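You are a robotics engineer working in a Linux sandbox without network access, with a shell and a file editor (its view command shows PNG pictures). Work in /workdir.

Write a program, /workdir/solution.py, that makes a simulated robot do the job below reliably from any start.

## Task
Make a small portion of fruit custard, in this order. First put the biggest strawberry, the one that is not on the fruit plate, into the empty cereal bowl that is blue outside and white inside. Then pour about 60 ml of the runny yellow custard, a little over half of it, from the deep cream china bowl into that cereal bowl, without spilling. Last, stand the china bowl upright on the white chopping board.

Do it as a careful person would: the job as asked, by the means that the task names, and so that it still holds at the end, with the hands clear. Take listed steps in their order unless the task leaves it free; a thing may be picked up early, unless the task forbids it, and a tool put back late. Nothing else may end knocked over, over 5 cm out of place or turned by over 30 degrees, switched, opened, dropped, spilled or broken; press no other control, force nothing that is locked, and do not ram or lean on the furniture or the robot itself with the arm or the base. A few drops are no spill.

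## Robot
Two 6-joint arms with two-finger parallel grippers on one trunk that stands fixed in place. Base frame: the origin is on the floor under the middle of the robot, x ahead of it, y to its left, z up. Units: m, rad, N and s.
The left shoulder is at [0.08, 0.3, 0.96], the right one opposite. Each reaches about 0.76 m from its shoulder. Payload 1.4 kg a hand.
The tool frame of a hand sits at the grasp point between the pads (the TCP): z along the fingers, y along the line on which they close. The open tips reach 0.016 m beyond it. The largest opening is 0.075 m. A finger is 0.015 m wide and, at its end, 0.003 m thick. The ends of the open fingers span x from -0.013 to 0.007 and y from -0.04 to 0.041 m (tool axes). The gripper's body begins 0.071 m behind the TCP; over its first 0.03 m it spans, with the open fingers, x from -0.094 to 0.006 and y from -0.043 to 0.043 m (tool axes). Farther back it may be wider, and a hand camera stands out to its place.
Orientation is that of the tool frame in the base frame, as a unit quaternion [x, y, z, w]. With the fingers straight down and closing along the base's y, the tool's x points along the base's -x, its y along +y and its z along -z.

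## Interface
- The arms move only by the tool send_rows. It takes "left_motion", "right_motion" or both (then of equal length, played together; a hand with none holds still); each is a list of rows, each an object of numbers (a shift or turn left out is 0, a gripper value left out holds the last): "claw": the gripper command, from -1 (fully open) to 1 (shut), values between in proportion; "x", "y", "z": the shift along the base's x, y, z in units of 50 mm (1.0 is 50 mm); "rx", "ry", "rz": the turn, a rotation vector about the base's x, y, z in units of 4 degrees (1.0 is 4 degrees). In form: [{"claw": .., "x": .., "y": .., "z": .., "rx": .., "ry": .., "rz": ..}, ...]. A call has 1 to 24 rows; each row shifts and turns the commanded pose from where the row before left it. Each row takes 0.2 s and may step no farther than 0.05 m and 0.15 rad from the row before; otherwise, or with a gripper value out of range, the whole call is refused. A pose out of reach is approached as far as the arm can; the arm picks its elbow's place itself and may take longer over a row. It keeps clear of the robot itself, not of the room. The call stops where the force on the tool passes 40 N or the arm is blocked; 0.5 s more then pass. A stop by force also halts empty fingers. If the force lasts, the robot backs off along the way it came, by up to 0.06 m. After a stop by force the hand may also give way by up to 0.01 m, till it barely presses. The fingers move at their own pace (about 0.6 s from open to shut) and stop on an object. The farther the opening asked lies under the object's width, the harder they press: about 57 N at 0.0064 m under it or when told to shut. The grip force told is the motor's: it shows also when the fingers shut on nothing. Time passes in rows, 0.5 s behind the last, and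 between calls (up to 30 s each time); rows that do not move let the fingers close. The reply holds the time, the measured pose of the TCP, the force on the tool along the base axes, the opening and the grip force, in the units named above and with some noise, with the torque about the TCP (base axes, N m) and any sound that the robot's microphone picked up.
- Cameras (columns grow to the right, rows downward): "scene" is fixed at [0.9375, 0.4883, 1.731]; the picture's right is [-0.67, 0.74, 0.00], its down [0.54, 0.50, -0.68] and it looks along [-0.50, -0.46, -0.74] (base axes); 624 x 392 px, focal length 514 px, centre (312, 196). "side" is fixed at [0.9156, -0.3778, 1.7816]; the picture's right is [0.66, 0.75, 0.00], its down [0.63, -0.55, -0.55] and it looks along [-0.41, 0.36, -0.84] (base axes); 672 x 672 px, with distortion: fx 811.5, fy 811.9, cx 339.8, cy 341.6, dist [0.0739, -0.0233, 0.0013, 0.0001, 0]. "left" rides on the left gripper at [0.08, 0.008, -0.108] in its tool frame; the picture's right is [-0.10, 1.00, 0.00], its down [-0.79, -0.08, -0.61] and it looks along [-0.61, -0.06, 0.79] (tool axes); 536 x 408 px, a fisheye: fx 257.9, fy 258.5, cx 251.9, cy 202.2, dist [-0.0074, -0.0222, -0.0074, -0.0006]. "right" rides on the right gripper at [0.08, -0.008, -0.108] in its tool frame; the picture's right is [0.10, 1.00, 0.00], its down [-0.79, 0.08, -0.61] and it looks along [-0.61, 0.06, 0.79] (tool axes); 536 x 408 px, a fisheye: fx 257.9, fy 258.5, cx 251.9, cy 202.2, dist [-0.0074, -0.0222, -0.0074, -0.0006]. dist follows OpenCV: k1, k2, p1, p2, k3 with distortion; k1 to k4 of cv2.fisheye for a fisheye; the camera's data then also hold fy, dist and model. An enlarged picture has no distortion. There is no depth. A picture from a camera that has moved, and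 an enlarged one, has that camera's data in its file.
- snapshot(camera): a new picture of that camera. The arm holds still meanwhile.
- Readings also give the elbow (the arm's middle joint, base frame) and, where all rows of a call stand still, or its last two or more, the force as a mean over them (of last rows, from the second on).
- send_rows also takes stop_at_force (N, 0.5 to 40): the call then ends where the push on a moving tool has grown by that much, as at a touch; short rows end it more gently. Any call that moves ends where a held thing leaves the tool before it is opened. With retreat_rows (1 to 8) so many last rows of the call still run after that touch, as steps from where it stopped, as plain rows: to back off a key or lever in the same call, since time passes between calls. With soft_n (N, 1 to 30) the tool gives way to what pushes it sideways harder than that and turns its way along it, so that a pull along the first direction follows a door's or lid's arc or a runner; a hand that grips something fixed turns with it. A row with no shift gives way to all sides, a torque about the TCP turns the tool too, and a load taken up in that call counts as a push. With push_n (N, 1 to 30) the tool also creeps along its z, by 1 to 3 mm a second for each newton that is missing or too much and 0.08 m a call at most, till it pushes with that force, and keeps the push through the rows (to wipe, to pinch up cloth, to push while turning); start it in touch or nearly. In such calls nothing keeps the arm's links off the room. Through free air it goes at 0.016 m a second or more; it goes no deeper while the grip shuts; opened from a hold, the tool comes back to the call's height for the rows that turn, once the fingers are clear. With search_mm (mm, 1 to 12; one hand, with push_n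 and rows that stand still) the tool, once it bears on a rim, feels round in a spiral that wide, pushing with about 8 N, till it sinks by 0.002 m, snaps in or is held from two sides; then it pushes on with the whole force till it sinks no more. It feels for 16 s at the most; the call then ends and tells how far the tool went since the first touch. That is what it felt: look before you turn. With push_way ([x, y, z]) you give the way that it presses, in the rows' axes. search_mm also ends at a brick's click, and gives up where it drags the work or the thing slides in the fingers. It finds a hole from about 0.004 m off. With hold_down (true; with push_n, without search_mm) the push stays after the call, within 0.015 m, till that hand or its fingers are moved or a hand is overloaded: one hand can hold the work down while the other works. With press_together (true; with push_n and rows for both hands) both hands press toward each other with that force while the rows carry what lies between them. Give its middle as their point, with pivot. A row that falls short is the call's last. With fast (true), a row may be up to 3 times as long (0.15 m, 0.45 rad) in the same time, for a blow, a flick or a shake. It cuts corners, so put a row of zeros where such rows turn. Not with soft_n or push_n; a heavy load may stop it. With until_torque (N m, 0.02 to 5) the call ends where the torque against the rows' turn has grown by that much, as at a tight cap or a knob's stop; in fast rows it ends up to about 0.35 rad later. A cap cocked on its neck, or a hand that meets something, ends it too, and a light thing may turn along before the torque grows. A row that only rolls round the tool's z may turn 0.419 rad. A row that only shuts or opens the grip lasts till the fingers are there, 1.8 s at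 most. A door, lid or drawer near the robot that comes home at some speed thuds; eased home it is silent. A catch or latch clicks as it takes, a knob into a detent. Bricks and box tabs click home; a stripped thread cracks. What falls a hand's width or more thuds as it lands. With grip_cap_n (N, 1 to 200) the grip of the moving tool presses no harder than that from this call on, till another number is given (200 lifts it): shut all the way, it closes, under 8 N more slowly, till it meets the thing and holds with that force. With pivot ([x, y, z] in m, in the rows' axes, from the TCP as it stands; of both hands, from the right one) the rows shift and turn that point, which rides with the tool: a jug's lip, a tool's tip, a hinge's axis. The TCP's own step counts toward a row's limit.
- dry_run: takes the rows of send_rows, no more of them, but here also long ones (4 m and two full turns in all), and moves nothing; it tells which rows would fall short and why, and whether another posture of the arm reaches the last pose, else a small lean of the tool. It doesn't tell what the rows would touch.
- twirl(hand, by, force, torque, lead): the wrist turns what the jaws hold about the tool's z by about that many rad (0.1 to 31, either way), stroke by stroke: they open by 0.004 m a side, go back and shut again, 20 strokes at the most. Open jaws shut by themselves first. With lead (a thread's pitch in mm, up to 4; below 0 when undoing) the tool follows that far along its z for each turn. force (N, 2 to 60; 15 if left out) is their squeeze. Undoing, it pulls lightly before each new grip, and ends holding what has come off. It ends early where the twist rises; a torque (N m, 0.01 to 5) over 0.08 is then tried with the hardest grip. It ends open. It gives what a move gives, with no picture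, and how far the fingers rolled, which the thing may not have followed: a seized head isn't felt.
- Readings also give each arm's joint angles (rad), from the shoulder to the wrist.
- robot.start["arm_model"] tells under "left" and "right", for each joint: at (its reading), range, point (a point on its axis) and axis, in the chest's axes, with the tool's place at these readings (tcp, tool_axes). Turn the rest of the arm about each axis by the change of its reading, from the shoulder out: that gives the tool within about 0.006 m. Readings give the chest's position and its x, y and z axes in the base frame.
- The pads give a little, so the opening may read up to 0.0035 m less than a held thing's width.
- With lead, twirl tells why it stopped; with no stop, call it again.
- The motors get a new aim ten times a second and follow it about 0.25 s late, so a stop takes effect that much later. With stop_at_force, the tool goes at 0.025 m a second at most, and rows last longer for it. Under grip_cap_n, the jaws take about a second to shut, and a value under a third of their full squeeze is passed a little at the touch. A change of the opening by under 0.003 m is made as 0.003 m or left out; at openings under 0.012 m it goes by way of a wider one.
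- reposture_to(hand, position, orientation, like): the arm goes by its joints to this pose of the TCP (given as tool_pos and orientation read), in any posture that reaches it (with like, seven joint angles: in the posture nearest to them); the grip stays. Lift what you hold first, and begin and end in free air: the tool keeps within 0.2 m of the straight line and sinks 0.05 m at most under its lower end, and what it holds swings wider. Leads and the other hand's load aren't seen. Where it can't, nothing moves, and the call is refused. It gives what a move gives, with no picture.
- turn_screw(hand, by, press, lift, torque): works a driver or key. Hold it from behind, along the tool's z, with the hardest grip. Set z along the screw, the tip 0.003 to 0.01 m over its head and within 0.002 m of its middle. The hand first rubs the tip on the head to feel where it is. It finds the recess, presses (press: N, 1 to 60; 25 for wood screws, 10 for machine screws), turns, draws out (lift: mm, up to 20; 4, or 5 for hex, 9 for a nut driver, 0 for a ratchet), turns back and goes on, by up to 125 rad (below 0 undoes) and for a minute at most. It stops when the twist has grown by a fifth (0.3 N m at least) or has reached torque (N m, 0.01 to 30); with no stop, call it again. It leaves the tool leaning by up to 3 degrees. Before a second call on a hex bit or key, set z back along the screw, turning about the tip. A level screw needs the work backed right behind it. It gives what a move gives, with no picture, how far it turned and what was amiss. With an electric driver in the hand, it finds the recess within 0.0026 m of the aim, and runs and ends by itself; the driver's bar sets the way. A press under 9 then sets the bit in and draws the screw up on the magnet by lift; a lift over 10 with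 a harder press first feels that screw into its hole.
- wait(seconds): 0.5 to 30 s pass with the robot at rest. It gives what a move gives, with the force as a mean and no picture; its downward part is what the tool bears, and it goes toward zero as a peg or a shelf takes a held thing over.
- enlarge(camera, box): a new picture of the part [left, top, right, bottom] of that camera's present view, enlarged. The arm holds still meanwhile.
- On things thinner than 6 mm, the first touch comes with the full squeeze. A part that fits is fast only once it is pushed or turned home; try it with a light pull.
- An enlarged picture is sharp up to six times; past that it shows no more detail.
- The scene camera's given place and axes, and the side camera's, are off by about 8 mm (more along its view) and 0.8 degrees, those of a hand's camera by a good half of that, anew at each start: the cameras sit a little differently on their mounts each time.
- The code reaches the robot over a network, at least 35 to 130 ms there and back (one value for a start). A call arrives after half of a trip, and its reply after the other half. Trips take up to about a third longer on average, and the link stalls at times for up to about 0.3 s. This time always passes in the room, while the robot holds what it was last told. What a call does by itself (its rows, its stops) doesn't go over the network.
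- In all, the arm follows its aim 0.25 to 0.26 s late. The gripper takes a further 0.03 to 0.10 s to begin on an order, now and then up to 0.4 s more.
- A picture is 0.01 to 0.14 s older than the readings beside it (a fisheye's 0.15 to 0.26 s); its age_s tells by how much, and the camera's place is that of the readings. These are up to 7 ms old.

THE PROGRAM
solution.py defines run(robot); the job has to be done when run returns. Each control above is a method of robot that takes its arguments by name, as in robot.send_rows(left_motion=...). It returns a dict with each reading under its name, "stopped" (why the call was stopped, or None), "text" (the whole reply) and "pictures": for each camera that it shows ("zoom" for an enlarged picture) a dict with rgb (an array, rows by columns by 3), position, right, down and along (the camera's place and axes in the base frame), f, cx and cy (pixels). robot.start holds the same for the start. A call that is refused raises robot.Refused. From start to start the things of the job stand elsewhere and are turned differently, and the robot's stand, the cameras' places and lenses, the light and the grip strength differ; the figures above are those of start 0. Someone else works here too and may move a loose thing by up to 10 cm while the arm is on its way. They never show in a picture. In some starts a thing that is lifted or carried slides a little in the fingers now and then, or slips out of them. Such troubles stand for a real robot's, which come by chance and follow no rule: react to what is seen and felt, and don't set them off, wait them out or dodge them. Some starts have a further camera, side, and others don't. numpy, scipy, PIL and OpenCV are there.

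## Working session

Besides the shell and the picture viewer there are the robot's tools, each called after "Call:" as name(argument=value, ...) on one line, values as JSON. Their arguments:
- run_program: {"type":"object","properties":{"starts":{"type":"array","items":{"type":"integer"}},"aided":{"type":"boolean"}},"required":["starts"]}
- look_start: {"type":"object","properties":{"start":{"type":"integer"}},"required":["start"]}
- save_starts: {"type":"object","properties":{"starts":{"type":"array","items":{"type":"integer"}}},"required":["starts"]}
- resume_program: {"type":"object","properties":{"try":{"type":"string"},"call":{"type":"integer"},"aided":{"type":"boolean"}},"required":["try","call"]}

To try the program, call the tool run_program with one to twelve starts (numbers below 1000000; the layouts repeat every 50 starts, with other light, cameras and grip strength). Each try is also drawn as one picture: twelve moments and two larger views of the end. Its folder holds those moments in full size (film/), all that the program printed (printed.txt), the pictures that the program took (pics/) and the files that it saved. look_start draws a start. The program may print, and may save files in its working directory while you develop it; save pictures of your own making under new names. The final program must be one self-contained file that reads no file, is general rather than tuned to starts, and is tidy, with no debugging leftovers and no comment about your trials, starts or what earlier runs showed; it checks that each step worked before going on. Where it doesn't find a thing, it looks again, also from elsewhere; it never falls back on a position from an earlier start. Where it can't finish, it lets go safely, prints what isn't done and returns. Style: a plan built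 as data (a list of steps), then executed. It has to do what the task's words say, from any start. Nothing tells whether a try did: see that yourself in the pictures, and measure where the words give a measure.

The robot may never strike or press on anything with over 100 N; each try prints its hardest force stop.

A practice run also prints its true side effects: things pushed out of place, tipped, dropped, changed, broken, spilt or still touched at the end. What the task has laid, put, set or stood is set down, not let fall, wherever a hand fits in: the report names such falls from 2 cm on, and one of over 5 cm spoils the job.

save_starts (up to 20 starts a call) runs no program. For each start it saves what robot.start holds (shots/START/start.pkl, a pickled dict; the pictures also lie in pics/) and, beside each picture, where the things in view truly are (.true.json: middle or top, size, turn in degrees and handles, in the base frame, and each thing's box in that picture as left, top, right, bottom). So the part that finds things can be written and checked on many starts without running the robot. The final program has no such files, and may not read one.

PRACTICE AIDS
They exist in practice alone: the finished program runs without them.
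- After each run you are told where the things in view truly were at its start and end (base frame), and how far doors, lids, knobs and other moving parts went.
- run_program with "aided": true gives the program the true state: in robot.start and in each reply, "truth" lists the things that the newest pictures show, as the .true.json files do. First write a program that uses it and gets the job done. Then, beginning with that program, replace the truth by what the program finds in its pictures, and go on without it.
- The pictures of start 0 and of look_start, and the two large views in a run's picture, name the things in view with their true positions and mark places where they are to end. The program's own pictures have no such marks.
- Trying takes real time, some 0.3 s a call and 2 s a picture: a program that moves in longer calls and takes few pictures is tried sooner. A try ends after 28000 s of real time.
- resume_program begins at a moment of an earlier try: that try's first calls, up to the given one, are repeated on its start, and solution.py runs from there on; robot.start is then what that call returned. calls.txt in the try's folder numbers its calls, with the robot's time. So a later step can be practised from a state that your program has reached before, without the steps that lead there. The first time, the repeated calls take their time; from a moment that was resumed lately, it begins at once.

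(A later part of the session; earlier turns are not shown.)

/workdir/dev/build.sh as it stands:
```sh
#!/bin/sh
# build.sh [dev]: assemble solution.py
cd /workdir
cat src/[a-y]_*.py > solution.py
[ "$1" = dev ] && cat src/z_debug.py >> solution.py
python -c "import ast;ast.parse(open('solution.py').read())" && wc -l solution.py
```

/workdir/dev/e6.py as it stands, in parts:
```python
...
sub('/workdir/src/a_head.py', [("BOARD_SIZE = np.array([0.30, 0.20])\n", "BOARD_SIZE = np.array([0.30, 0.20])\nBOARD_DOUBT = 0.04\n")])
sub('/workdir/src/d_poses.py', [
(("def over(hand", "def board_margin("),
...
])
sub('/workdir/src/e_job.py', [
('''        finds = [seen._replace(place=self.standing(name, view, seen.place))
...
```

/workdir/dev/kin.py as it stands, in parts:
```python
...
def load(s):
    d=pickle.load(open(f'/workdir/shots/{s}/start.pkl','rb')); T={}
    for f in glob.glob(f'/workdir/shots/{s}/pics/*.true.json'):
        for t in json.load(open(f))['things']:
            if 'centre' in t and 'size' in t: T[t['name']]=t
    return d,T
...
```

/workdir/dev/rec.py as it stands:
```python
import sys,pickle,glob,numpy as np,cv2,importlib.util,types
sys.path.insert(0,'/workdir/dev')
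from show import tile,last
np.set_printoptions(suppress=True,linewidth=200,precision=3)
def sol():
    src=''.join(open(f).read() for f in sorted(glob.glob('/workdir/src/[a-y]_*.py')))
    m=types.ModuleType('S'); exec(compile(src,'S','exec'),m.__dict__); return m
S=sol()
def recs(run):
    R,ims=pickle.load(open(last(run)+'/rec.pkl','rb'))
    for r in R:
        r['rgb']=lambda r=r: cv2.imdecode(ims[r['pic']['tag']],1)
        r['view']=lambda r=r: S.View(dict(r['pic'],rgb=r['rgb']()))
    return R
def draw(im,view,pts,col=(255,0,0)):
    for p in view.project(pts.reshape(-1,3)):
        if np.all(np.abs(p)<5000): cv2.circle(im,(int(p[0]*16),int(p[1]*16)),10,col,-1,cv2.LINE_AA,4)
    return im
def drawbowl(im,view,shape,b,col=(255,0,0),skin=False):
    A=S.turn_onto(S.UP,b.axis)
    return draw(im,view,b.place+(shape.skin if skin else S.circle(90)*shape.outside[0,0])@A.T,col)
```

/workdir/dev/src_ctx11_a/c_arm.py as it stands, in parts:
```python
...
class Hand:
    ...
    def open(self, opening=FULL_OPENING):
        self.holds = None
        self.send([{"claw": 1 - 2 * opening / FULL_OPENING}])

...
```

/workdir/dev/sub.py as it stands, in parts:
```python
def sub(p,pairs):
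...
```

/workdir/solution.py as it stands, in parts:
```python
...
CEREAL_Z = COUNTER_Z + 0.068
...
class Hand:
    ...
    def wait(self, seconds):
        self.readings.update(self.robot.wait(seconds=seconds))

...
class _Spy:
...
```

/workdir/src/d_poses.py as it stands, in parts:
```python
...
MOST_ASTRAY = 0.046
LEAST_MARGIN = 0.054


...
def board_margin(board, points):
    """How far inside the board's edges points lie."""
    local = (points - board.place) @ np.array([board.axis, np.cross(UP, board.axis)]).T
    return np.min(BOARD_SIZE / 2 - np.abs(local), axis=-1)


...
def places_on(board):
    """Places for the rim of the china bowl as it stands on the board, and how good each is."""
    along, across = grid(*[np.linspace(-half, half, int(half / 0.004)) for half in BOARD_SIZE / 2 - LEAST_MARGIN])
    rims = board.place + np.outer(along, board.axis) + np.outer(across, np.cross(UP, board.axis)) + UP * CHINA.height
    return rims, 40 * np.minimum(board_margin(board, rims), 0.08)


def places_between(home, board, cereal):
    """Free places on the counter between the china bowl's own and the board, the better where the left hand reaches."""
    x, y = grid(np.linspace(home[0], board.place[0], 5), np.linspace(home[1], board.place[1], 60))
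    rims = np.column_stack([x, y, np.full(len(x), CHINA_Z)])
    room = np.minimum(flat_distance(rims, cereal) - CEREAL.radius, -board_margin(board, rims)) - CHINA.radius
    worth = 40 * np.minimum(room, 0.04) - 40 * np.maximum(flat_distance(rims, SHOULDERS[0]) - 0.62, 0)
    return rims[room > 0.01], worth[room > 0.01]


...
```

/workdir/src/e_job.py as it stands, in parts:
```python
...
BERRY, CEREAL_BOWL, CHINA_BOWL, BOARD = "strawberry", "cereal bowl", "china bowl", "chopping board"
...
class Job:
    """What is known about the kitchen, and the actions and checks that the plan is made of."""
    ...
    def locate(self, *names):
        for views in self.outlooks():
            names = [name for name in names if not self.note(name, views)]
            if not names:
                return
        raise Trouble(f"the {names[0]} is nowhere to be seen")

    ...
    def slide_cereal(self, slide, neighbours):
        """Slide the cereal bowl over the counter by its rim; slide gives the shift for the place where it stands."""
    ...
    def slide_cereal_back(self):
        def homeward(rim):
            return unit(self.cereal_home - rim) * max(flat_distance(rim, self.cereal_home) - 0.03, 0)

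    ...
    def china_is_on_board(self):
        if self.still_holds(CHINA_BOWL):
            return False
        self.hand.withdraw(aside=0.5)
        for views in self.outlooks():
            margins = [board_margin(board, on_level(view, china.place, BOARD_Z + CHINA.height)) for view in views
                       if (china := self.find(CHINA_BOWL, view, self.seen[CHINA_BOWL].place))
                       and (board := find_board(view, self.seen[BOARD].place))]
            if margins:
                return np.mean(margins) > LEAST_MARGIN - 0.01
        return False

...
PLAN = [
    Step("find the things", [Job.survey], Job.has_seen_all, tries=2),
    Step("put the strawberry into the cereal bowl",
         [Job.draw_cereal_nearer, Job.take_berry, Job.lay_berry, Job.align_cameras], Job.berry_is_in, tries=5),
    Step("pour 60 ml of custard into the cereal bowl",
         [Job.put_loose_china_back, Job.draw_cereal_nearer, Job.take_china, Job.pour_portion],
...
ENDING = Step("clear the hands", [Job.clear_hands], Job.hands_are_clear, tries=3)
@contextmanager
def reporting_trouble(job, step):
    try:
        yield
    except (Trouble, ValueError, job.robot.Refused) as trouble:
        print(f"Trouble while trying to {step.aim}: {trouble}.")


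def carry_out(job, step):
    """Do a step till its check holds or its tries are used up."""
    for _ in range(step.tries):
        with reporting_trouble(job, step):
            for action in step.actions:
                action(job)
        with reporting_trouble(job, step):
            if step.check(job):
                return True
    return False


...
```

Call:
run_program(starts=[23902,671326])

```text
start 23902: the program ran to its end; ended at 240 s after 209 calls; force stops 0; side effects: none; picture: runs/063_start23902/film.png
truly, at the start (base frame, m): big strawberry middle [0.556, -0.012, 0.918], turned 117.0 degrees; cereal bowl middle [0.707, -0.028, 0.934], turned -98.0 degrees; deep china bowl middle [0.557, -0.237, 0.926], turned -50.0 degrees; chopping board top [0.615, 0.234, 0.912], turned -81.0 degrees; chopping board middle [0.615, 0.234, 0.906], turned -81.0 degrees; top counter drawer middle [0.732, -0.25, 0.771], slid to 0.0 (shut 0.0, open 0.475); spoon middle [0.782, -0.315, 0.909], turned 85.0 degrees; baking cupboard door middle [0.534, 0.363, 0.506], turned to 0.0 degrees (shut 0.0, open 108.0); second counter drawer middle [0.732, -0.25, 0.629], slid to 0.0 (shut 0.0, open 0.475)
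truly, at the end (base frame, m): big strawberry middle [0.663, -0.018, 0.927], turned 29.0 degrees; cereal bowl middle [0.676, -0.039, 0.934], turned -98.0 degrees; deep china bowl middle [0.603, 0.137, 0.938], turned -19.0 degrees; chopping board top [0.615, 0.234, 0.912], turned -81.0 degrees; chopping board middle [0.615, 0.234, 0.906], turned -81.0 degrees; spoon middle [0.782, -0.315, 0.909], turned 85.0 degrees; top counter drawer middle [0.732, -0.25, 0.771], slid to 0.0 (shut 0.0, open 0.475)
truly, parts that move: top counter drawer slides from 0 (shut) to 475 (open) mm: 0 at the start, 0 to 0 on the way, 0 at the end; baking cupboard door turns from 0 (shut) to 108 (open) degrees: 0 at the start, 0 to 0 on the way, 0 at the end; second counter drawer slides from 0 (shut) to 475 (open) mm: 0 at the start, 0 to 0 on the way, 0 at the end; kitchen scale tare button slides from 0 (shut) to 2 (open) mm: -0 at the start, -0 to -0 on the way, -0 at the end
Done, with about 59 ml of custard poured.

start 671326: the program crashed; ended at 526 s after 480 calls; force stops 0; side effects: slurry bowl is still touched; picture: runs/063_start671326/film.png
truly, at the start (base frame, m): big strawberry middle [0.563, -0.026, 0.918], turned -87.0 degrees; cereal bowl middle [0.692, 0.005, 0.934], turned -90.0 degrees; deep china bowl middle [0.553, -0.18, 0.926], turned 116.0 degrees; chopping board top [0.619, 0.285, 0.912], turned -91.0 degrees; chopping board middle [0.619, 0.285, 0.906], turned -91.0 degrees; top counter drawer middle [0.732, -0.15, 0.771], slid to 0.0 (shut 0.0, open 0.475); spoon middle [0.782, -0.215, 0.909], turned 85.0 degrees; kitchen scale tare button middle [0.808, 0.389, 0.919], slid to -0.0 (shut 0.0, open 0.002); baking cupboard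 door middle [0.534, 0.463, 0.506], turned to 0.0 degrees (shut 0.0, open 108.0); second counter drawer middle [0.732, -0.15, 0.629], slid to 0.0 (shut 0.0, open 0.475)
truly, at the end (base frame, m): big strawberry middle [0.68, 0.001, 0.926], turned -91.0 degrees; cereal bowl middle [0.662, -0.01, 0.934], turned -90.0 degrees; deep china bowl middle [0.574, -0.149, 1.018], turned 106.0 degrees; chopping board top [0.619, 0.285, 0.912], turned -91.0 degrees; spoon middle [0.782, -0.215, 0.909], turned 85.0 degrees; top counter drawer middle [0.732, -0.15, 0.771], slid to 0.0 (shut 0.0, open 0.475); glass sugar bowl middle [0.87, -0.088, 0.926], turned -90.0 degrees; chopping board middle [0.619, 0.285, 0.906], turned -91.0 degrees; fluted glass bowl middle [0.909, -0.193, 0.928], turned -90.0 degrees; fluted glass bowl middle [0.95, -0.325, 0.928], turned -83.0 degrees; saffron box lid middle [0.947, -0.049, 0.93], turned -92.0 degrees; saffron box middle [0.946, -0.048, 0.925], turned -92.0 degrees; whisk middle [0.825, -0.48, 0.927], turned 86.0 degrees; apple middle [0.98, -0.102, 0.944], turned -90.0 degrees; second counter drawer middle [0.732, -0.15, 0.629], slid to 0.0 (shut 0.0, open 0.475); grape middle [0.975, -0.065, 0.914], turned -90.0 degrees
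truly, parts that move: top counter drawer slides from 0 (shut) to 475 (open) mm: 0 at the start, 0 to 0 on the way, 0 at the end; kitchen scale tare button slides from 0 (shut) to 2 (open) mm: -0 at the start, -0 to -0 on the way, -0 at the end; baking cupboard door turns from 0 (shut) to 108 (open) degrees: 0 at the start, 0 to 0 on the way, 0 at the end; second counter drawer slides from 0 (shut) to 475 (open) mm: 0 at the start, 0 to 0 on the way, 0 at the end
, self.grip, rims, worth, self.obstacles(CEREAL_BOWL, BOARD))
                     ~~~~~~~~~~~~~^^^^^^^^^^^^^^^^^^^^^^^^^^^^^^^^^^^^^^^^^^^^^^^^^^^^^^^^^^^^^^^^^^
  File "solution.py", line 1671, in g
    p, A = f(hand, *a); _log('   ', name, _mm(p), 'pitch %.0f roll %.0f' % (angle_between(A[:, 2], -UP) / DEG, np.arcsin(A[2, 1]) / DEG), 'rel', _mm(p - a[0]) if isinstance(a[0], np.ndarray) else ''); return p, A
           ~^^^^^^^^^^
  File "solution.py", line 940, in standing_pose
    best = choose(hand, stages, merit, skin, obstacles, "a place for the china bowl")
  File "solution.py", line 818, in choose
    raise OutOfReach(f"the {hand.side} hand cannot reach {what}")
<run_path>.OutOfReach: the right hand cannot reach a place for the china bowl

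During handling of the above exception, another exception occurred:

Traceback (most recent call last):
  File "solution.py", line 1681, in run
    try: _run(_Spy(robot))
         ~~~~^^^^^^^^^^^^^
  File "solution.py", line 1570, in run
    while undone and carry_out(job, undone[0]):
                     ~~~~~~~~~^^^^^^^^^^^^^^^^
  File "solution.py", line 1677, in carry_out
    _log('STEP', step.aim, 'call', _S.get('n', 0)); r = _co(job, step); _log('STEP result', r); return r
                                                        ~~~^^^^^^^^^^^
  File "solution.py", line 1560, in carry_out
    action(job)
    ~~~~~~^^^^^
  File "solution.py", line 1490, in stand_china
    self.set_china_down(*self.carry_china(*places))
                         ~~~~~~~~~~~~~~~~^^^^^^^^^
  File "solution.py", line 1334, in carry_china
    position, axes = standing_pose(hand, self.grip, rims, worth, self.obstacles(CEREAL_BOWL, BOARD))
                     ~~~~~~~~~~~~~^^^^^^^^^^^^^^^^^^^^^^^^^^^^^^^^^^^^^^^^^^^^^^^^^^^^^^^^^^^^^^^^^^
  File "solution.py", line 1671, in g
    p, A = f(hand, *a); _log('   ', name, _mm(p), 'pitch %.0f roll %.0f' % (angle_between(A[:, 2], -UP) / DEG, np.arcsin(A[2, 1]) / DEG), 'rel', _mm(p - a[0]) if isinstance(a[0], np.ndarray) else ''); return p, A
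           ~^^^^^^^^^^
  File "solution.py", line 938, in standing_pose
    (aloft(hand, positions, CARRY_Z - rims[0, 2]), axes)]
                                      ~~~~^^^^^^
IndexError: index 0 is out of bounds for axis 0 with size 0
```

```bash
cd /workdir && cat runs/063_start671326/printed.txt | head -20; grep -n -E "STEP|aim |gauge|shut|X |standing|touch_down|WIDTH" runs/063_start671326/log.txt | cut -c1-220 | head -120
```

```text
Trouble while trying to pour 60 ml of custard into the cereal bowl: the china bowl has slid too far in the fingers.
Trouble while trying to stand the china bowl on the chopping board: the right hand cannot reach a place for the china bowl.
Trouble while trying to stand the china bowl on the chopping board: the right hand cannot reach a place for the china bowl.
Trouble while trying to stand the china bowl on the chopping board: the right hand cannot reach a place for the china bowl.
Trouble while trying to stand the china bowl on the chopping board: the right hand cannot reach a place for the china bowl.
Trouble while trying to stand the china bowl on the chopping board: the right hand cannot reach a place for the china bowl.
Traceback (most recent call last):
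  File "solution.py", line 1487, in stand_china
    return self.set_china_down(*self.carry_china_to_board())
                                ~~~~~~~~~~~~~~~~~~~~~~~~~^^
  File "solution.py", line 1474, in carry_china_to_board
    pose = self.carry_china(*places_on(board))
  File "solution.py", line 1334, in carry_china
    position, axes = standing_pose(hand, self.grip, rims, worth, self.obstacles(CEREAL_BOWL, BOARD))
                     ~~~~~~~~~~~~~^^^^^^^^^^^^^^^^^^^^^^^^^^^^^^^^^^^^^^^^^^^^^^^^^^^^^^^^^^^^^^^^^^
  File "solution.py", line 1671, in g
    p, A = f(hand, *a); _log('   ', name, _mm(p), 'pitch %.0f roll %.0f' % (angle_between(A[:, 2], -UP) / DEG, np.arcsin(A[2, 1]) / DEG), 'rel', _mm(p - a[0]) if isinstance(a[0], np.ndarray) else ''); return p, A
           ~^^^^^^^^^^
  File "solution.py", line 940, in standing_pose
    best = choose(hand, stages, merit, skin, obstacles, "a place for the china bowl")
2:   0.0 STEP find the things call 0
7:   0.0 STEP result True
8:   0.0 STEP put the strawberry into the cereal bowl call 1
24:  21.7    WIDTH call 21 send_rows 0.038 -> 0.0052 [0.667, -0.0569, 0.9593]
25:  21.7   shut (calls 21-21) right at [667.0 -56.9 959.4] width 0.0052 force 53.8
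27:  26.4    WIDTH call 24 send_rows 0.005 -> 0.0352 [0.6289, -0.0758, 0.9528]
53:  52.1   shut (calls 45-45) right at [554.8 -29.5 917.3] width 0.0392 force 1.2
67:  79.2   shut (calls 61-61) left at [398.5 299.6 1008.0] width 0.0000 force 0.0
73:  83.8 STEP result True
74:  83.8 STEP pour 60 ml of custard into the cereal bowl call 64
92:  97.7    WIDTH call 78 send_rows 0.036 -> 0.0072 [0.5465, -0.2263, 0.9315]
93:  97.7   shut (calls 78-78) right at [546.5 -226.3 935.0] width 0.0072 force 53.7
108: 112.9   aim (calls 87-96) grip [5.0 49.8 3.4] [-0.791  0.273 -0.548] target [667.5 -21.8 968.0] yaw 51 lip 45 lean [-1.  -1.4  0.9]
113: 117.5   gauge (calls 97-100) CUSTARD 109.2 POURED 0.0
115: 129.6    WIDTH call 108 send_rows 0.0072 -> 0.0068 [0.6783, -0.1059, 1.0554]
127: 139.8   aim (calls 113-121) grip [5.4 49.7 3.6] [-0.77   0.275 -0.575] target [667.3 -23.2 968.0] yaw 51 lip 45 lean [-1.  -1.4  0.9]
132: 144.4   gauge (calls 122-125) CUSTARD 71.2 POURED 38.1
133: 148.6    WIDTH call 128 send_rows 0.0068 -> 0.0054 [0.6852, -0.1155, 1.029]
151: 156.0   aim (calls 132-141) grip [6.2 49.4 4.2] [-0.736  0.278 -0.618] target [649.2 -32.1 968.0] yaw 51 lip 45 lean [-1.  -1.4  0.9]
156: 160.8   gauge (calls 142-145) CUSTARD 70.6 POURED 38.6
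157: 163.6    WIDTH call 147 send_rows 0.0054 -> 0.005 [0.6609, -0.1291, 1.0401]
175: 171.2   aim (calls 151-161) grip [7.0 49.1 4.9] [-0.686  0.283 -0.671] target [633.3 -39.3 968.0] yaw 51 lip 45 lean [-1.  -1.4  0.9]
180: 175.8   gauge (calls 162-165) CUSTARD 71.0 POURED 38.2
196: 202.9   aim (calls 182-189) grip [6.3 49.3 4.2] [-0.685  0.284 -0.671] target [638.9 -36.6 968.0] yaw 51 lip 45 lean [-1.  -1.4  0.9]
201: 207.5   gauge (calls 190-193) CUSTARD 60.4 POURED 48.9
217: 234.8   aim (calls 211-217) LOOSE grip [7.0 49.1 4.9] [-0.639  0.283 -0.715] target [633.1 -39.0 968.0] yaw 51 lip 45 lean [-1.  -1.4  0.9]
218: 234.8     standing_pose [544.7 -226.2 945.1] pitch 44 roll 16 rel 
221: 250.1   touch_down (calls 223-230) z-h 22 18 12 6 3 -3 -4 -4 -4
223: 251.0    WIDTH call 231 send_rows 0.0046 -> 0.0346 [0.5513, -0.2259, 0.9391]
228: 257.4    WIDTH call 236 send_rows 0.0346 -> 0.0376 [0.3658, -0.3024, 1.0331]
243: 269.4    WIDTH call 248 send_rows 0.0376 -> 0.0066 [0.557, -0.226, 0.9307]
244: 269.4   shut (calls 248-248) right at [557.0 -226.0 936.0] width 0.0066 force 53.9
249: 282.2    WIDTH call 258 send_rows 0.0064 -> 0.0058 [0.6647, -0.1259, 1.0157]
260: 284.5   aim (calls 256-266) grip [5.6 49.6 3.9] [-0.746  0.288 -0.601] target [657.9 -25.4 968.0] yaw 51 lip 45 lean [-1.  -1.6  0.7]
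265: 289.1   gauge (calls 267-270) CUSTARD 49.1 POURED 60.1
270: 289.1 STEP result True
271: 289.1 STEP stand the china bowl on the chopping board call 272
274: 293.3     standing_pose [559.0 -196.6 943.2] pitch 53 roll 17 rel 
277: 306.4   touch_down (calls 278-284) z-h 17 14 8 3 -1 -3 -3 -2
279: 308.2    WIDTH call 285 send_rows 0.0056 -> 0.0356 [0.562, -0.1958, 0.9351]
287: 318.8    WIDTH call 292 send_rows 0.0356 -> 0.0384 [0.3684, -0.2998, 1.0309]
302: 329.3    WIDTH call 302 send_rows 0.0384 -> 0.0062 [0.5662, -0.1971, 0.931]
303: 329.3   shut (calls 302-302) right at [566.2 -197.1 935.8] width 0.0062 force 53.9
304: 336.7    WIDTH call 307 send_rows 0.006 -> 0.0046 [0.5568, -0.2005, 1.0172]
309: 338.0     standing_pose [565.6 -197.6 935.0] pitch 58 roll 19 rel 
312: 347.7   touch_down (calls 315-318) z-h 19 14 14 13 13
314: 348.7    WIDTH call 319 send_rows 0.0046 -> 0.0346 [0.5723, -0.1943, 0.9462]
322: 358.8    WIDTH call 326 send_rows 0.0346 -> 0.0376 [0.3679, -0.2983, 1.0321]
337: 370.1    WIDTH call 337 send_rows 0.0376 -> 0.0064 [0.5833, -0.1931, 0.9341]
338: 370.1   shut (calls 337-337) right at [583.3 -193.1 937.8] width 0.0064 force 54.0
343: 379.0     standing_pose [582.3 -193.4 935.0] pitch 58 roll 19 rel 
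346: 392.6   touch_down (calls 351-357) z-h 16 15 12 8 4 3 3 3
348: 393.5    WIDTH call 358 send_rows 0.0062 -> 0.0362 [0.5911, -0.1902, 0.9371]
370: 417.3    WIDTH call 380 send_rows 0.0362 -> 0.0068 [0.5931, -0.19, 0.9317]
371: 417.3   shut (calls 380-380) right at [593.1 -190.0 936.2] width 0.0068 force 53.5
372: 424.9    WIDTH call 385 send_rows 0.0068 -> 0.0062 [0.5666, -0.1963, 1.021]
377: 426.2     standing_pose [589.9 -189.8 935.0] pitch 58 roll 19 rel 
380: 439.6   touch_down (calls 394-400) z-h 20 16 17 11 6 3 3 3
382: 440.6    WIDTH call 401 send_rows 0.0062 -> 0.0362 [0.6001, -0.1862, 0.937]
404: 467.3    WIDTH call 426 send_rows 0.0362 -> 0.0066 [0.602, -0.1898, 0.9338]
405: 467.3   shut (calls 426-426) right at [602.0 -189.8 937.5] width 0.0066 force 53.9
410: 476.1     standing_pose [599.1 -189.7 935.0] pitch 58 roll 19 rel 
413: 489.6   touch_down (calls 440-446) z-h 20 18 16 10 5 3 3 3
415: 490.5    WIDTH call 447 send_rows 0.0064 -> 0.0364 [0.6074, -0.1876, 0.936]
437: 516.5    WIDTH call 471 send_rows 0.0364 -> 0.0068 [0.6075, -0.1861, 0.9306]
438: 516.5   shut (calls 471-471) right at [607.5 -186.1 934.1] width 0.0068 force 54.1
450:    position, axes = standing_pose(hand, self.grip, rims, worth, self.obstacles(CEREAL_BOWL, BOARD))
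455:  File "solution.py", line 940, in standing_pose
471:    _log('STEP', step.aim, 'call', _S.get('n', 0)); r = _co(job, step); _log('STEP result', r); return r
480:    position, axes = standing_pose(hand, self.grip, rims, worth, self.obstacles(CEREAL_BOWL, BOARD))
485:  File "solution.py", line 938, in standing_pose
```

View /workdir/runs/063_start671326/film.png

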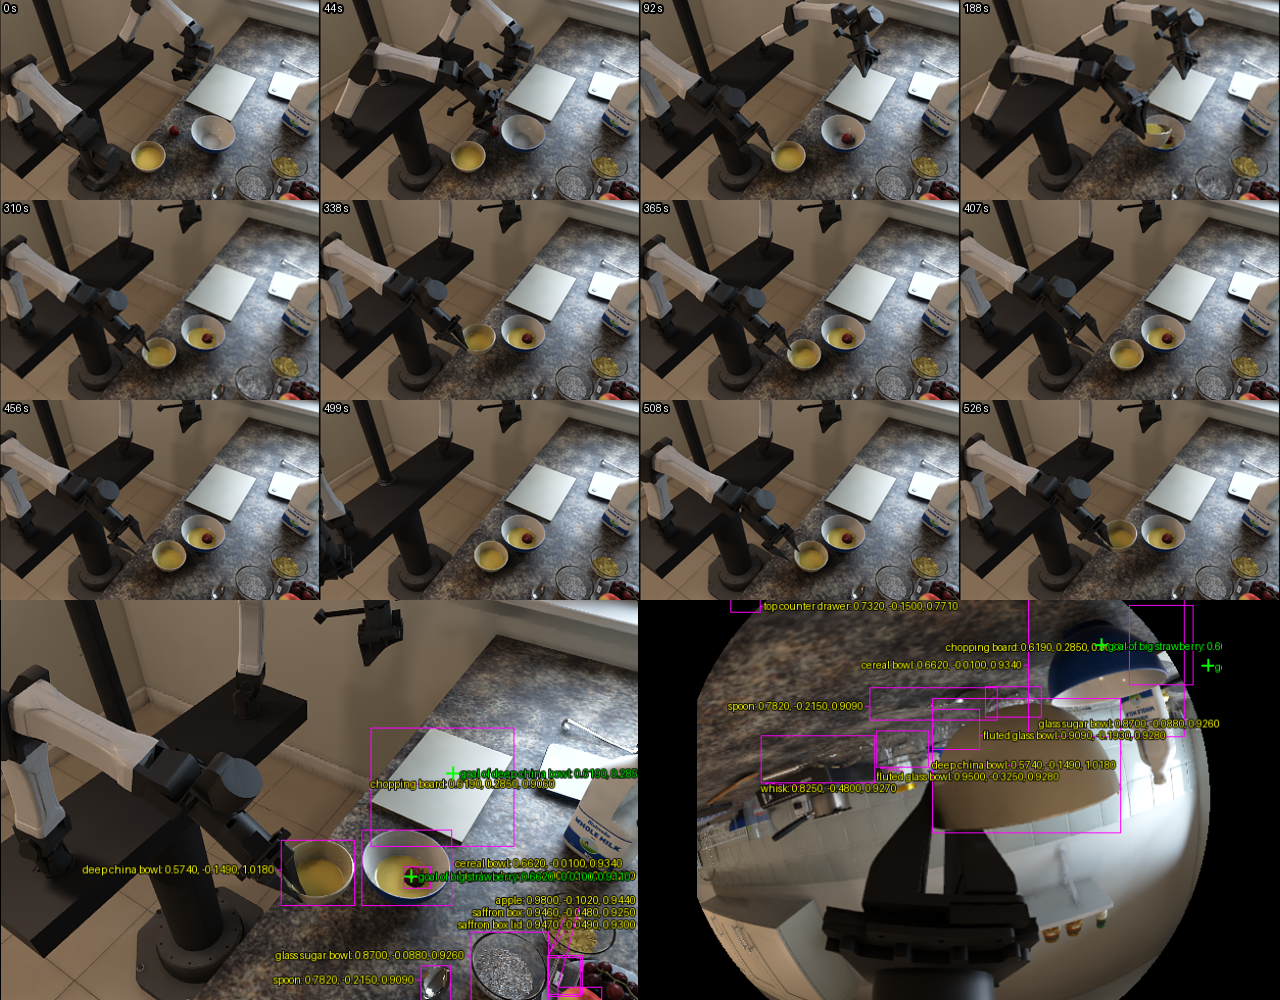

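```bash
cd /workdir && cat dev/t12.py | head -40; python3 - <<'E'
import json,glob,numpy as np
for s in range(40):
    fs=glob.glob(f'shots/{s}/**/*.true.json',recursive=True)
    T={}
    for f in fs:
        d=json.load(open(f))
        for t in (d if isinstance(d,list) else d.get('things',d)):
            T.setdefault(t['name'],{}).update(t)
    if s==0: print([ (k,list(v)) for k,v in T.items()][:6])
    if not T: continue
    g=lambda k:[v for n,v in T.items() if k in n]
    try:
        b=g('board')[0]; c=g('china')[0]; ce=g('cereal')[0]; be=g('big straw')[0]; dr=g('top counter drawer')
        bc=np.array(b.get('centre')); yaw=np.radians(b.get('yaw',b.get('turn',0)))
        ax=np.array([np.cos(yaw),np.sin(yaw)]); ay=np.array([-ax[1],ax[0]])
        cor=np.array([bc[:2]+i*ax*.15+j*ay*.1 for i in(-1,1) for j in(-1,1)])
        def near(m):
            P=np.array([bc[:2]+i*ax*(.15-m)+j*ay*(.1-m) for i in np.linspace(-1,1,41) for j in np.linspace(-1,1,41)])
            return np.linalg.norm(P-[.08,-.3],axis=1).min()
        edge=dr[0]['centre'][0]-0.232 if dr else np.nan
        print(s,'edge~%.3f'%edge,'board',bc[:2].round(3),'minx %.3f'%cor[:,0].min(),'china',np.round(c['centre'][:2],3),'berry',np.round(be['centre'][:2],3),'cer',np.round(ce['centre'][:2],3),'reach54 %.3f reach36 %.3f'%(near(.054),near(.036)))
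    except Exception as e: print(s,'err',e)
E
```

```text
from rec import *
from kin import load,STARTS
from multiprocessing import Pool
class R:
    def __init__(s,d): s.start=d
def one(s):
    d,T=load(s); h=S.Hand(R(d),'right',dict(d)); l=S.Hand(R(d),'left',dict(d)); P=lambda n,z: S.at_height(T[n]['centre'],z)
    berry,cer,chi=P('big strawberry',S.BERRY_Z),P('cereal bowl',S.CEREAL_Z),P('deep china bowl',S.CHINA_Z)
    board=S.Seen(P('chopping board',S.BOARD_Z),S.heading(T['chopping board']['yaw']*S.DEG),1); sh=S.SHOULDERS; B=S.bowl_obstacle
    o='%2d cereal R%.3f board R%.2f |'%(s,S.flat_distance(cer,sh[1]),S.flat_distance(board.place,sh[1]))
    g=S.china_pinch(h); R_=S.flat_distance(cer,sh[1]); dr=''
    if R_>S.EASY_REACH:
        try:
            p,A=S.rim_grip_pose(h,cer,S.cereal_pinches(h),[B(S.BERRY_LUMP,berry),B(S.CHINA,chi)],S.MOST_DRAW); dr='DRAW '
            cer=cer-min(R_-S.EASY_REACH+0.02,S.MOST_DRAW)*S.heading(h.arm.bearing(cer))
        except S.Trouble: dr='NODRAW '
    o+=dr; bowls=[B(S.CEREAL,cer),B(S.CHINA,chi)]; cb=[bowls[0],S.board_obstacle(board)]
    def tr(f):
        try: return f()
        except S.Trouble: return 'NONE'
    def rel():
        p,A=S.berry_release_pose(h,cer,bowls); return 'fall %2.0f'%(1000*((p+A[:,2]*S.BERRY_AHEAD)[2]-cer[2]-S.CEREAL.floor-S.BERRY_RADIUS))
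    def pour():
        p=S.pour_plan(h,g,cer); return 'lipoff %2.0f'%(1000*S.flat_distance(p.target,cer))
    def stand(h=h):
        g=S.china_pinch(h); p,A=S.standing_pose(h,g,*S.places_on(board),cb); return 'margin %2.0f'%(1000*S.board_margin(board,p+A@g.place))
    def relay():
        p,A=S.standing_pose(h,g,*S.places_between(chi,board,cer),cb); c=p+A@g.place
        return 'relay %s '%(c[:2]*1000).round()+tr(lambda:S.rim_grip_pose(l,c,[S.china_pinch(l)],cb) and 'ok')
    return o+' '.join([tr(lambda:S.berry_grip_pose(h,berry,bowls) and ''),tr(rel),tr(lambda:S.rim_grip_pose(h,chi,[g],cb) and ''),tr(pour),tr(stand),tr(relay),tr(lambda:stand(l)),tr(lambda:S.standing_pose(h,g,chi[None],np.zeros(1),cb) and ''),str(np.abs(h.arm.poses(h.rest[None])[0][0]-h.position-[-.03,0,.145]).max().round(3))])
if __name__=='__main__':
    for o in Pool(2).map(one,[int(a) for a in sys.argv[1:]] or STARTS): print(o)
[('big strawberry', ['name', 'centre', 'size', 'yaw', 'tilt', 'foot_top_z', 'box']), ('cereal bowl', ['name', 'centre', 'size', 'yaw', 'tilt', 'foot_top_z', 'box']), ('deep china bowl', ['name', 'centre', 'size', 'yaw', 'tilt', 'foot_top_z', 'box']), ('chopping board', ['name', 'top', 'size', 'yaw', 'centre', 'tilt', 'foot_top_z', 'box']), ('top counter drawer', ['name', 'centre', 'handles', 'moves', 'axis', 'now', 'shut_open', 'box']), ('spoon', ['name', 'centre', 'size', 'yaw', 'tilt', 'foot_top_z', 'handles', 'box'])]
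0 edge~0.450 board [0.566 0.301] minx 0.421 china [ 0.555 -0.327] berry [ 0.505 -0.17 ] cer [ 0.646 -0.075] reach54 0.687 reach36 0.662
1 edge~0.400 board [0.476 0.165] minx 0.354 china [ 0.572 -0.378] berry [ 0.46  -0.085] cer [ 0.623 -0.147] reach54 0.515 reach36 0.490
2 edge~0.500 board [0.615 0.234] minx 0.493 china [ 0.557 -0.237] berry [ 0.556 -0.012] cer [ 0.707 -0.028] reach54 0.664 reach36 0.640
3 edge~0.400 board [0.476 0.314] minx 0.356 china [ 0.554 -0.32 ] berry [ 0.428 -0.006] cer [ 0.612 -0.039] reach54 0.629 reach36 0.603
4 edge~0.400 board [0.492 0.227] minx 0.345 china [ 0.495 -0.332] berry [ 0.422 -0.009] cer [ 0.592 -0.145] reach54 0.564 reach36 0.542
5 edge~0.400 board [0.521 0.229] minx 0.399 china [ 0.553 -0.36 ] berry [ 0.458 -0.155] cer [ 0.592 -0.095] reach54 0.592 reach36 0.567
6 edge~0.450 board [0.553 0.35 ] minx 0.400 china [ 0.581 -0.257] berry [0.463 0.025] cer [ 0.662 -0.04 ] reach54 0.710 reach36 0.685
7 edge~0.400 board [0.483 0.222] minx 0.356 china [ 0.536 -0.261] berry [ 0.448 -0.128] cer [ 0.601 -0.051] reach54 0.563 reach36 0.538
8 edge~0.400 board [0.509 0.219] minx 0.394 china [ 0.559 -0.3  ] berry [ 0.414 -0.075] cer [ 0.625 -0.105] reach54 0.574 reach36 0.549
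9 edge~0.450 board [0.607 0.276] minx 0.504 china [ 0.625 -0.37 ] berry [ 0.514 -0.128] cer [ 0.691 -0.077] reach54 0.680 reach36 0.655
10 edge~0.450 board [0.557 0.106] minx 0.437 china [ 0.531 -0.306] berry [ 0.465 -0.183] cer [ 0.642 -0.145] reach54 0.539 reach36 0.515
11 edge~0.450 board [0.583 0.285] minx 0.461 china [ 0.613 -0.214] berry [0.463 0.007] cer [0.724 0.017] reach54 0.676 reach36 0.651
12 edge~0.400 board [0.501 0.251] minx 0.401 china [ 0.538 -0.414] berry [ 0.426 -0.169] cer [ 0.598 -0.112] reach54 0.590 reach36 0.564
13 edge~0.450 board [0.562 0.242] minx 0.444 china [ 0.587 -0.309] berry [ 0.534 -0.033] cer [ 0.673 -0.085] reach54 0.629 reach36 0.604
14 edge~0.400 board [0.527 0.185] minx 0.396 china [ 0.544 -0.352] berry [ 0.467 -0.027] cer [ 0.605 -0.088] reach54 0.553 reach36 0.529
15 edge~0.450 board [0.58  0.291] minx 0.480 china [ 0.579 -0.267] berry [0.468 0.062] cer [0.672 0.03 ] reach54 0.672 reach36 0.646
16 edge~0.400 board [0.497 0.269] minx 0.360 china [ 0.455 -0.283] berry [ 0.415 -0.019] cer [ 0.62  -0.051] reach54 0.612 reach36 0.587
17 edge~0.400 board [0.506 0.129] minx 0.356 china [ 0.578 -0.342] berry [ 0.461 -0.164] cer [ 0.611 -0.072] reach54 0.506 reach36 0.480
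18 edge~0.450 board [0.569 0.289] minx 0.451 china [ 0.552 -0.269] berry [0.476 0.074] cer [0.603 0.003] reach54 0.660 reach36 0.635
19 edge~0.400 board [0.554 0.222] minx 0.446 china [ 0.529 -0.371] berry [ 0.449 -0.061] cer [ 0.669 -0.08 ] reach54 0.606 reach36 0.580
20 edge~0.450 board [0.556 0.276] minx 0.405 china [ 0.564 -0.283] berry [0.505 0.008] cer [ 0.632 -0.066] reach54 0.665 reach36 0.642
21 edge~0.400 board [0.491 0.238] minx 0.376 china [ 0.544 -0.301] berry [ 0.441 -0.138] cer [ 0.606 -0.074] reach54 0.577 reach36 0.551
22 edge~0.400 board [0.497 0.149] minx 0.389 china [ 0.508 -0.285] berry [ 0.431 -0.16 ] cer [ 0.592 -0.095] reach54 0.514 reach36 0.489
23 edge~0.400 board [0.536 0.292] minx 0.416 china [ 0.512 -0.345] berry [ 0.452 -0.039] cer [ 0.634 -0.006] reach54 0.641 reach36 0.617
24 edge~0.400 board [0.499 0.29 ] minx 0.350 china [ 0.504 -0.251] berry [ 0.442 -0.148] cer [ 0.574 -0.057] reach54 0.620 reach36 0.599
25 edge~0.400 board [0.492 0.361] minx 0.355 china [ 0.436 -0.203] berry [ 0.58  -0.135] cer [0.689 0.024] reach54 0.674 reach36 0.652
26 edge~0.500 board [0.619 0.285] minx 0.516 china [ 0.553 -0.18 ] berry [ 0.563 -0.026] cer [0.692 0.005] reach54 0.694 reach36 0.668
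27 edge~0.400 board [0.483 0.206] minx 0.361 china [ 0.523 -0.273] berry [ 0.432 -0.017] cer [ 0.592 -0.095] reach54 0.550 reach36 0.524
28 edge~0.400 board [0.501 0.277] minx 0.364 china [ 0.446 -0.291] berry [ 0.413 -0.118] cer [ 0.613 -0.042] reach54 0.608 reach36 0.586
29 edge~0.350 board [0.455 0.225] minx 0.320 china [ 0.419 -0.219] berry [ 0.395 -0.104] cer [ 0.516 -0.039] reach54 0.539 reach36 0.516
30 edge~0.400 board [0.516 0.156] minx 0.413 china [ 0.556 -0.391] berry [ 0.434 -0.055] cer [ 0.586 -0.104] reach54 0.531 reach36 0.506
31 edge~0.350 board [0.438 0.228] minx 0.309 china [ 0.454 -0.324] berry [ 0.413 -0.089] cer [ 0.537 -0.063] reach54 0.540 reach36 0.514
33 edge~0.400 board [0.511 0.23 ] minx 0.386 china [ 0.511 -0.258] berry [ 0.465 -0.018] cer [ 0.611 -0.091] reach54 0.577 reach36 0.552
34 edge~0.400 board [0.51  0.264] minx 0.381 china [ 0.527 -0.304] berry [ 0.554 -0.024] cer [ 0.546 -0.15 ] reach54 0.603 reach36 0.579
35 edge~0.400 board [0.51  0.221] minx 0.385 china [ 0.45  -0.249] berry [ 0.417 -0.066] cer [ 0.612 -0.044] reach54 0.569 reach36 0.545
36 edge~0.400 board [0.528 0.182] minx 0.420 china [ 0.472 -0.258] berry [ 0.466 -0.074] cer [ 0.592 -0.095] reach54 0.559 reach36 0.534
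37 edge~0.400 board [0.512 0.349] minx 0.412 china [ 0.454 -0.266] berry [0.496 0.068] cer [ 0.601 -0.057] reach54 0.674 reach36 0.649
38 edge~0.400 board [0.513 0.317] minx 0.376 china [ 0.503 -0.309] berry [0.478 0.003] cer [ 0.608 -0.131] reach54 0.659 reach36 0.634
39 edge~0.450 board [0.568 0.238] minx 0.455 china [ 0.508 -0.289] berry [ 0.5   -0.154] cer [ 0.726 -0.038] reach54 0.622 reach36 0.597
```

Call:
save_starts(starts=[23902])

```text
shots/23902: start.pkl, pics/000_scene.true.json, pics/000_right.true.json, pics/000_left.true.json, pics/000_side.true.json
```

```bash
cd /workdir && cat > /tmp/e.py <<'E'
import sys; sys.path.insert(0,'dev')
from sub import sub
sub('src/d_poses.py',[
('LEAST_MARGIN = 0.054\n','GOOD_MARGIN = 0.054\nLEAST_MARGIN = 0.038\n'),
('''    return rims, 40 * np.minimum(board_margin(board, rims), 0.08)
''','''    return rims, np.interp(board_margin(board, rims), [LEAST_MARGIN, GOOD_MARGIN, 0.08], [-2.0, 2.0, 3.0])
'''),
('''    return rims[room > 0.01], worth[room > 0.01]
''','''    free = room >= min(room[0], 0.01)
    return rims[free], worth[free]
'''),
])
sub('src/e_job.py',[
('np.mean(margins) > LEAST_MARGIN - 0.01','np.mean(margins) > GOOD_MARGIN - 0.01'),
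('''def reporting_trouble(job, step):
    try:
        yield
    except (Trouble, ValueError, job.robot.Refused) as trouble:
''','''def reporting_trouble(step):
    """Whatever goes wrong in a step, the plan goes on to its next try, and in the end to letting go safely."""
    try:
        yield
    except Exception as trouble:
'''),
('''        with reporting_trouble(job, step):
            for action''','''        with reporting_trouble(step):
            for action'''),
('''        with reporting_trouble(job, step):
            if step''','''        with reporting_trouble(step):
            if step'''),
])
E
python3 /tmp/e.py && sh dev/build.sh dev && sed -n 185,196p runs/058_start23902/calls.txt && ls shots/23902 && cat >> solution.py <<'E'

def run(robot):
    import pickle
    d = pickle.load(open('/workdir/shots/23902/start.pkl', 'rb'))
    now = dict(robot.start)
    class R:
        start = d; Refused = robot.Refused
        def __getattr__(s, n): return getattr(robot, n)
    job = Job(_Spy(R())); job.right.readings.update(robot.wait(seconds=0.5)); _S['job'] = job
    job.custard = 48
    job.locate(BOARD, CEREAL_BOWL, CHINA_BOWL)
    job.cereal_home = np.array([0.701, -0.027, CEREAL_Z]); job.slid_to = job.cereal_home
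    print(carry_out(job, PLAN[-1]), carry_out(job, ENDING))
E
tail -3 runs/058_start23902/calls.txt
```

```text
1687 solution.py
185 217.5 s send_rows
186 218.7 s send_rows
187 223.7 s send_rows
188 223.7 s snapshot
189 223.8 s snapshot
190 226.3 s send_rows
191 227.8 s send_rows
pics
start.pkl
189 223.8 s snapshot
190 226.3 s send_rows
191 227.8 s send_rows
```

Call:
resume_program(try="058_start23902", call=187)

```text
start 23902: the program ran to its end; ended at 262 s after 35 calls; force stops 0; side effects: none; picture: runs/065_start23902/film.png
truly, at the start (base frame, m): big strawberry middle [0.556, -0.012, 0.918], turned 117.0 degrees; cereal bowl middle [0.707, -0.028, 0.934], turned -98.0 degrees; deep china bowl middle [0.557, -0.237, 0.926], turned -50.0 degrees; chopping board top [0.615, 0.234, 0.912], turned -81.0 degrees; chopping board middle [0.615, 0.234, 0.906], turned -81.0 degrees; top counter drawer middle [0.732, -0.25, 0.771], slid to 0.0 (shut 0.0, open 0.475); spoon middle [0.782, -0.315, 0.909], turned 85.0 degrees; baking cupboard door middle [0.534, 0.363, 0.506], turned to 0.0 degrees (shut 0.0, open 108.0); second counter drawer middle [0.732, -0.25, 0.629], slid to 0.0 (shut 0.0, open 0.475)
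truly, at the end (base frame, m): big strawberry middle [0.697, -0.048, 0.926], turned 155.0 degrees; cereal bowl middle [0.675, -0.051, 0.934], turned -106.0 degrees; deep china bowl middle [0.607, 0.136, 0.938], turned -18.0 degrees; chopping board top [0.615, 0.234, 0.912], turned -81.0 degrees; chopping board middle [0.615, 0.234, 0.906], turned -81.0 degrees; spoon middle [0.782, -0.315, 0.909], turned 85.0 degrees
truly, parts that move: top counter drawer slides from 0 (shut) to 475 (open) mm: 0 at the start, 0 to 0 on the way, 0 at the end; baking cupboard door turns from 0 (shut) to 108 (open) degrees: 0 at the start, 0 to 0 on the way, 0 at the end; second counter drawer slides from 0 (shut) to 475 (open) mm: 0 at the start, 0 to 0 on the way, 0 at the end
True True
```

```bash
cd /workdir && sed -n 24,36p runs/058_start23902/calls.txt; sed -n 36,62p runs/058_start23902/log.txt | cut -c1-200; ls runs/058_start23902/film; grep -n -E "find_cereal|swing|settle" runs/038_start671326/log.txt | sed -n 8,24p | cut -c1-170
```

```text
24 31.4 s send_rows
25 31.5 s snapshot
26 31.6 s snapshot
27 32.4 s send_rows
28 32.5 s snapshot
29 32.6 s snapshot
30 36.0 s send_rows
31 38.8 s send_rows
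32 39.6 s send_rows
33 39.7 s snapshot
34 39.8 s snapshot
35 39.8 s snapshot
36 44.7 s send_rows
  31.4      find_cereal 025_scene [672.4 -36.5 965.0] tilt 1.1 sup 1.00
  31.4      find_cereal 026_side [667.6 -36.6 965.0] tilt 0.8 sup 0.77
  31.4   align_cameras (calls 24-26) scene[-3.0 -3.5 0.0] side[3.8 1.9 0.0]
  32.4   swing (calls 27-27) right at [366.7 -298.4 1010.5] dq [-0.   -0.   -0.    0.01 -0.01  0.  ]
  32.4      find_berry 028_scene [551.5 -8.2 915.7] tilt 0.0 sup 1.00
  32.4      find_berry 029_side [554.0 -14.3 918.2] tilt 0.0 sup 1.00
  32.4      find_cereal 028_scene [669.3 -40.0 965.0] tilt 1.2 sup 1.00
  32.4      find_cereal 029_side [671.4 -34.8 965.1] tilt 0.8 sup 0.77
  32.4      find_china 028_scene [554.6 -236.1 951.7] tilt 0.5 sup 0.90
  32.4      find_china 029_side [554.7 -236.9 953.3] tilt 0.4 sup 0.99
  32.4   before open [366.7 -298.4 1010.5] w 0.0396   
  36.0     berry_grip_pose [551.6 -11.4 921.1] pitch 40 roll 0 rel [-2.4 -0.9 3.1]
  38.8   swing (calls 31-31) right at [548.6 -9.8 1009.2] dq [ 0.01 -0.02  0.02 -0.01  0.    0.  ]
  39.6   settle (calls 32-32) right to [551.6 -11.4 1006.1] miss [0.6 2.8 1.2] [ 0.1 -0.5  0.1] elbow 0.85
  39.6      find_berry 033_right [551.1 -6.7 917.3] tilt 0.0 sup 1.00
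  39.6   level_by (calls 34-33) right lean [ 2.5  4.6 -1.7] shift [0.0 0.0 -20.7]
  39.6      find_cereal 034_scene [624.5 -67.9 965.5] tilt 1.3 sup 0.99
  39.6      find_cereal 035_side [625.9 -63.5 965.8] tilt 0.5 sup 1.00
  39.6      find_china 034_scene [553.2 -237.4 950.2] tilt 0.3 sup 0.84
  39.6      find_china 035_side [555.0 -237.3 953.8] tilt 0.5 sup 1.00
  39.6     berry_grip_pose [548.2 -5.7 920.6] pitch 50 roll 0 rel [-2.9 1.0 2.6]
  44.7   swing (calls 36-36) right at [550.5 -6.9 1007.4] dq [-0.01  0.01 -0.02  0.01 -0.01  0.  ]
  46.4   settle (calls 37-38) right to [548.2 -5.7 1005.6] miss [1.1 0.6 -1.5] [-0.2 -0.3 -0.1] elbow 0.67
  46.4      find_berry 039_right [549.0 7.1 914.9] tilt 0.0 sup 1.00
  46.4   level_by (calls 40-39) right lean [ 2.5  4.6 -1.7] shift [0.0 0.0 -17.6]
  46.4      find_cereal 040_scene [624.1 -68.1 965.1] tilt 1.3 sup 1.00
  46.4      find_cereal 041_side [626.1 -64.1 966.5] tilt 0.4 sup 1.00
00_0s.png
01_15s.png
02_32s.png
03_45s.png
04_63s.png
05_81s.png
06_97s.png
07_113s.png
08_141s.png
09_166s.png
10_199s.png
11_228s.png
32:  25.1   settle (calls 20-20) right to [606.8 -83.2 992.6] miss [-3.4 -0.7 -5.6] [-0.4  0.8  0.3] elbow 1.24
33:  28.8   swing (calls 22-22) right at [368.4 -297.3 1044.0] dq [ 0.01  0.   -0.05  0.03  0.    0.01]
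34:  28.8      find_cereal 023_scene [651.1 -25.5 973.7] tilt 1.0 sup 1.00 err [-5.9 -21.5 5.7] truetilt 0
36:  29.7   swing (calls 24-24) right at [364.2 -299.5 1032.6] dq [-0.   -0.    0.    0.01  0.   -0.  ]
38:  29.7      find_cereal 025_scene [660.2 -16.0 973.8] tilt 1.0 sup 1.00 err [3.2 -12.0 5.8] truetilt 0
43:  34.7   swing (calls 27-27) right at [559.2 -43.7 1007.6] dq [-0.01 -0.02  0.03 -0.01 -0.02 -0.01]
45:  35.5   settle (calls 28-28) right to [561.2 -41.0 1005.8] miss [1.9 -0.7 1.5] [ 0.1 -0.4 -0.1] elbow 1.00
48:  35.5      find_cereal 030_scene [673.1 -92.7 976.1] tilt 0.4 sup 0.96 err [3.1 -12.7 8.1] truetilt 0
51:  37.3   swing (calls 31-31) right at [558.4 -28.1 1006.8] dq [-0.    0.   -0.01  0.   -0.   -0.  ]
52:  38.1   settle (calls 32-32) right to [557.1 -28.6 1005.8] miss [0.8 1.6 1.3] [ 0.1 -0.3  0.1] elbow 0.90
55:  38.1      find_cereal 034_scene [673.1 -92.8 976.2] tilt 0.5 sup 0.97 err [3.1 -12.8 8.2] truetilt 0
58:  42.0   settle (calls 35-37) right to [556.4 -28.4 960.8] miss [-0.9 0.5 -1.7] [ 0.2 -0.   0.1] elbow 1.13 trail [-0.5 -0.9 -6.4] [0.6 0.6 -4.9]
61:  42.0      find_cereal 039_scene [673.0 -92.6 975.7] tilt 0.4 sup 0.98 err [3.0 -12.6 7.7] truetilt 0
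64:  43.6   settle (calls 40-40) right to [557.9 -29.4 960.8] miss [-1.5 0.8 0.4] [ 0.2 -0.   0.2] elbow 1.13
69:  55.2   swing (calls 46-46) right at [643.7 -99.8 1030.0] dq [-0.    0.01 -0.02  0.02 -0.   -0.  ]
70:  59.1   settle (calls 47-51) right to [643.6 -97.1 1033.0] miss [-0.4 0.1 1.3] [ 0.1 -0.4 -0.2] elbow 0.79 trail [0.9 -0.1 -4.3] [1.0 0.2 -6.4] [-0.0 -0.1 -4.4] [-0.1
71:  59.1      find_cereal 052_right [671.2 -78.1 966.2] tilt 1.0 sup 0.88 err [1.2 1.9 -1.8] truetilt 0
```

Call:
save_starts(starts=[64931])

```text
shots/64931: start.pkl, pics/000_scene.true.json, pics/000_right.true.json, pics/000_left.true.json, pics/000_side.true.json
```

```bash
cd /workdir && sed -i 's/flat_distance(rim, self.cereal_home) - 0.03, 0)/flat_distance(rim, self.cereal_home) - 0.025, 0)/' src/e_job.py && sh dev/build.sh dev && cat >> solution.py <<'E'

def run(robot):
    import pickle
    d = pickle.load(open('/workdir/shots/64931/start.pkl', 'rb'))
    class R:
        start = d; Refused = robot.Refused
        def __getattr__(s, n): return getattr(robot, n)
    job = Job(_Spy(R())); job.right.readings.update(robot.wait(seconds=0.5)); _S['job'] = job
    job.custard = 48
    job.locate(BOARD, CEREAL_BOWL, CHINA_BOWL)
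    job.cereal_home = job.seen[CEREAL_BOWL].place
    job.slide_cereal(np.zeros_like, (CHINA_BOWL, BOARD))
    print(carry_out(job, ENDING))
E
tail -4 runs/041_start64931/calls.txt
```

```text
1687 solution.py
161 189.7 s snapshot
162 189.8 s snapshot
163 192.2 s send_rows
164 194.0 s send_rows
```

Call:
resume_program(try="041_start64931", call=160)

```text
start 64931: the program ran to its end; ended at 217 s after 26 calls; force stops 0; side effects: none; picture: runs/067_start64931/film.png
truly, at the start (base frame, m): big strawberry middle [0.413, -0.089, 0.918], turned 123.0 degrees; cereal bowl middle [0.537, -0.063, 0.934], turned -85.0 degrees; deep china bowl middle [0.454, -0.324, 0.926], turned 24.0 degrees; chopping board top [0.438, 0.228, 0.912], turned -78.0 degrees; top counter drawer middle [0.582, -0.25, 0.771], slid to 0.0 (shut 0.0, open 0.475); chopping board middle [0.438, 0.228, 0.906], turned -78.0 degrees; spoon middle [0.632, -0.315, 0.909], turned 85.0 degrees; second counter drawer middle [0.582, -0.25, 0.629], slid to 0.0 (shut 0.0, open 0.475); glass sugar bowl middle [0.72, -0.188, 0.926], turned -90.0 degrees
truly, at the end (base frame, m): big strawberry middle [0.545, -0.129, 0.926], turned 146.0 degrees; cereal bowl middle [0.529, -0.133, 0.934], turned -89.0 degrees; deep china bowl middle [0.468, 0.174, 0.938], turned 65.0 degrees; chopping board top [0.438, 0.228, 0.912], turned -78.0 degrees; spoon middle [0.632, -0.315, 0.909], turned 85.0 degrees; top counter drawer middle [0.582, -0.25, 0.771], slid to 0.0 (shut 0.0, open 0.475)
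truly, parts that move: top counter drawer slides from 0 (shut) to 475 (open) mm: 0 at the start, 0 to 0 on the way, 0 at the end; second counter drawer slides from 0 (shut) to 475 (open) mm: 0 at the start, 0 to 0 on the way, 0 at the end; kitchen scale tare button slides from 0 (shut) to 2 (open) mm: -0 at the start, -0 to -0 on the way, -0 at the end
True
```

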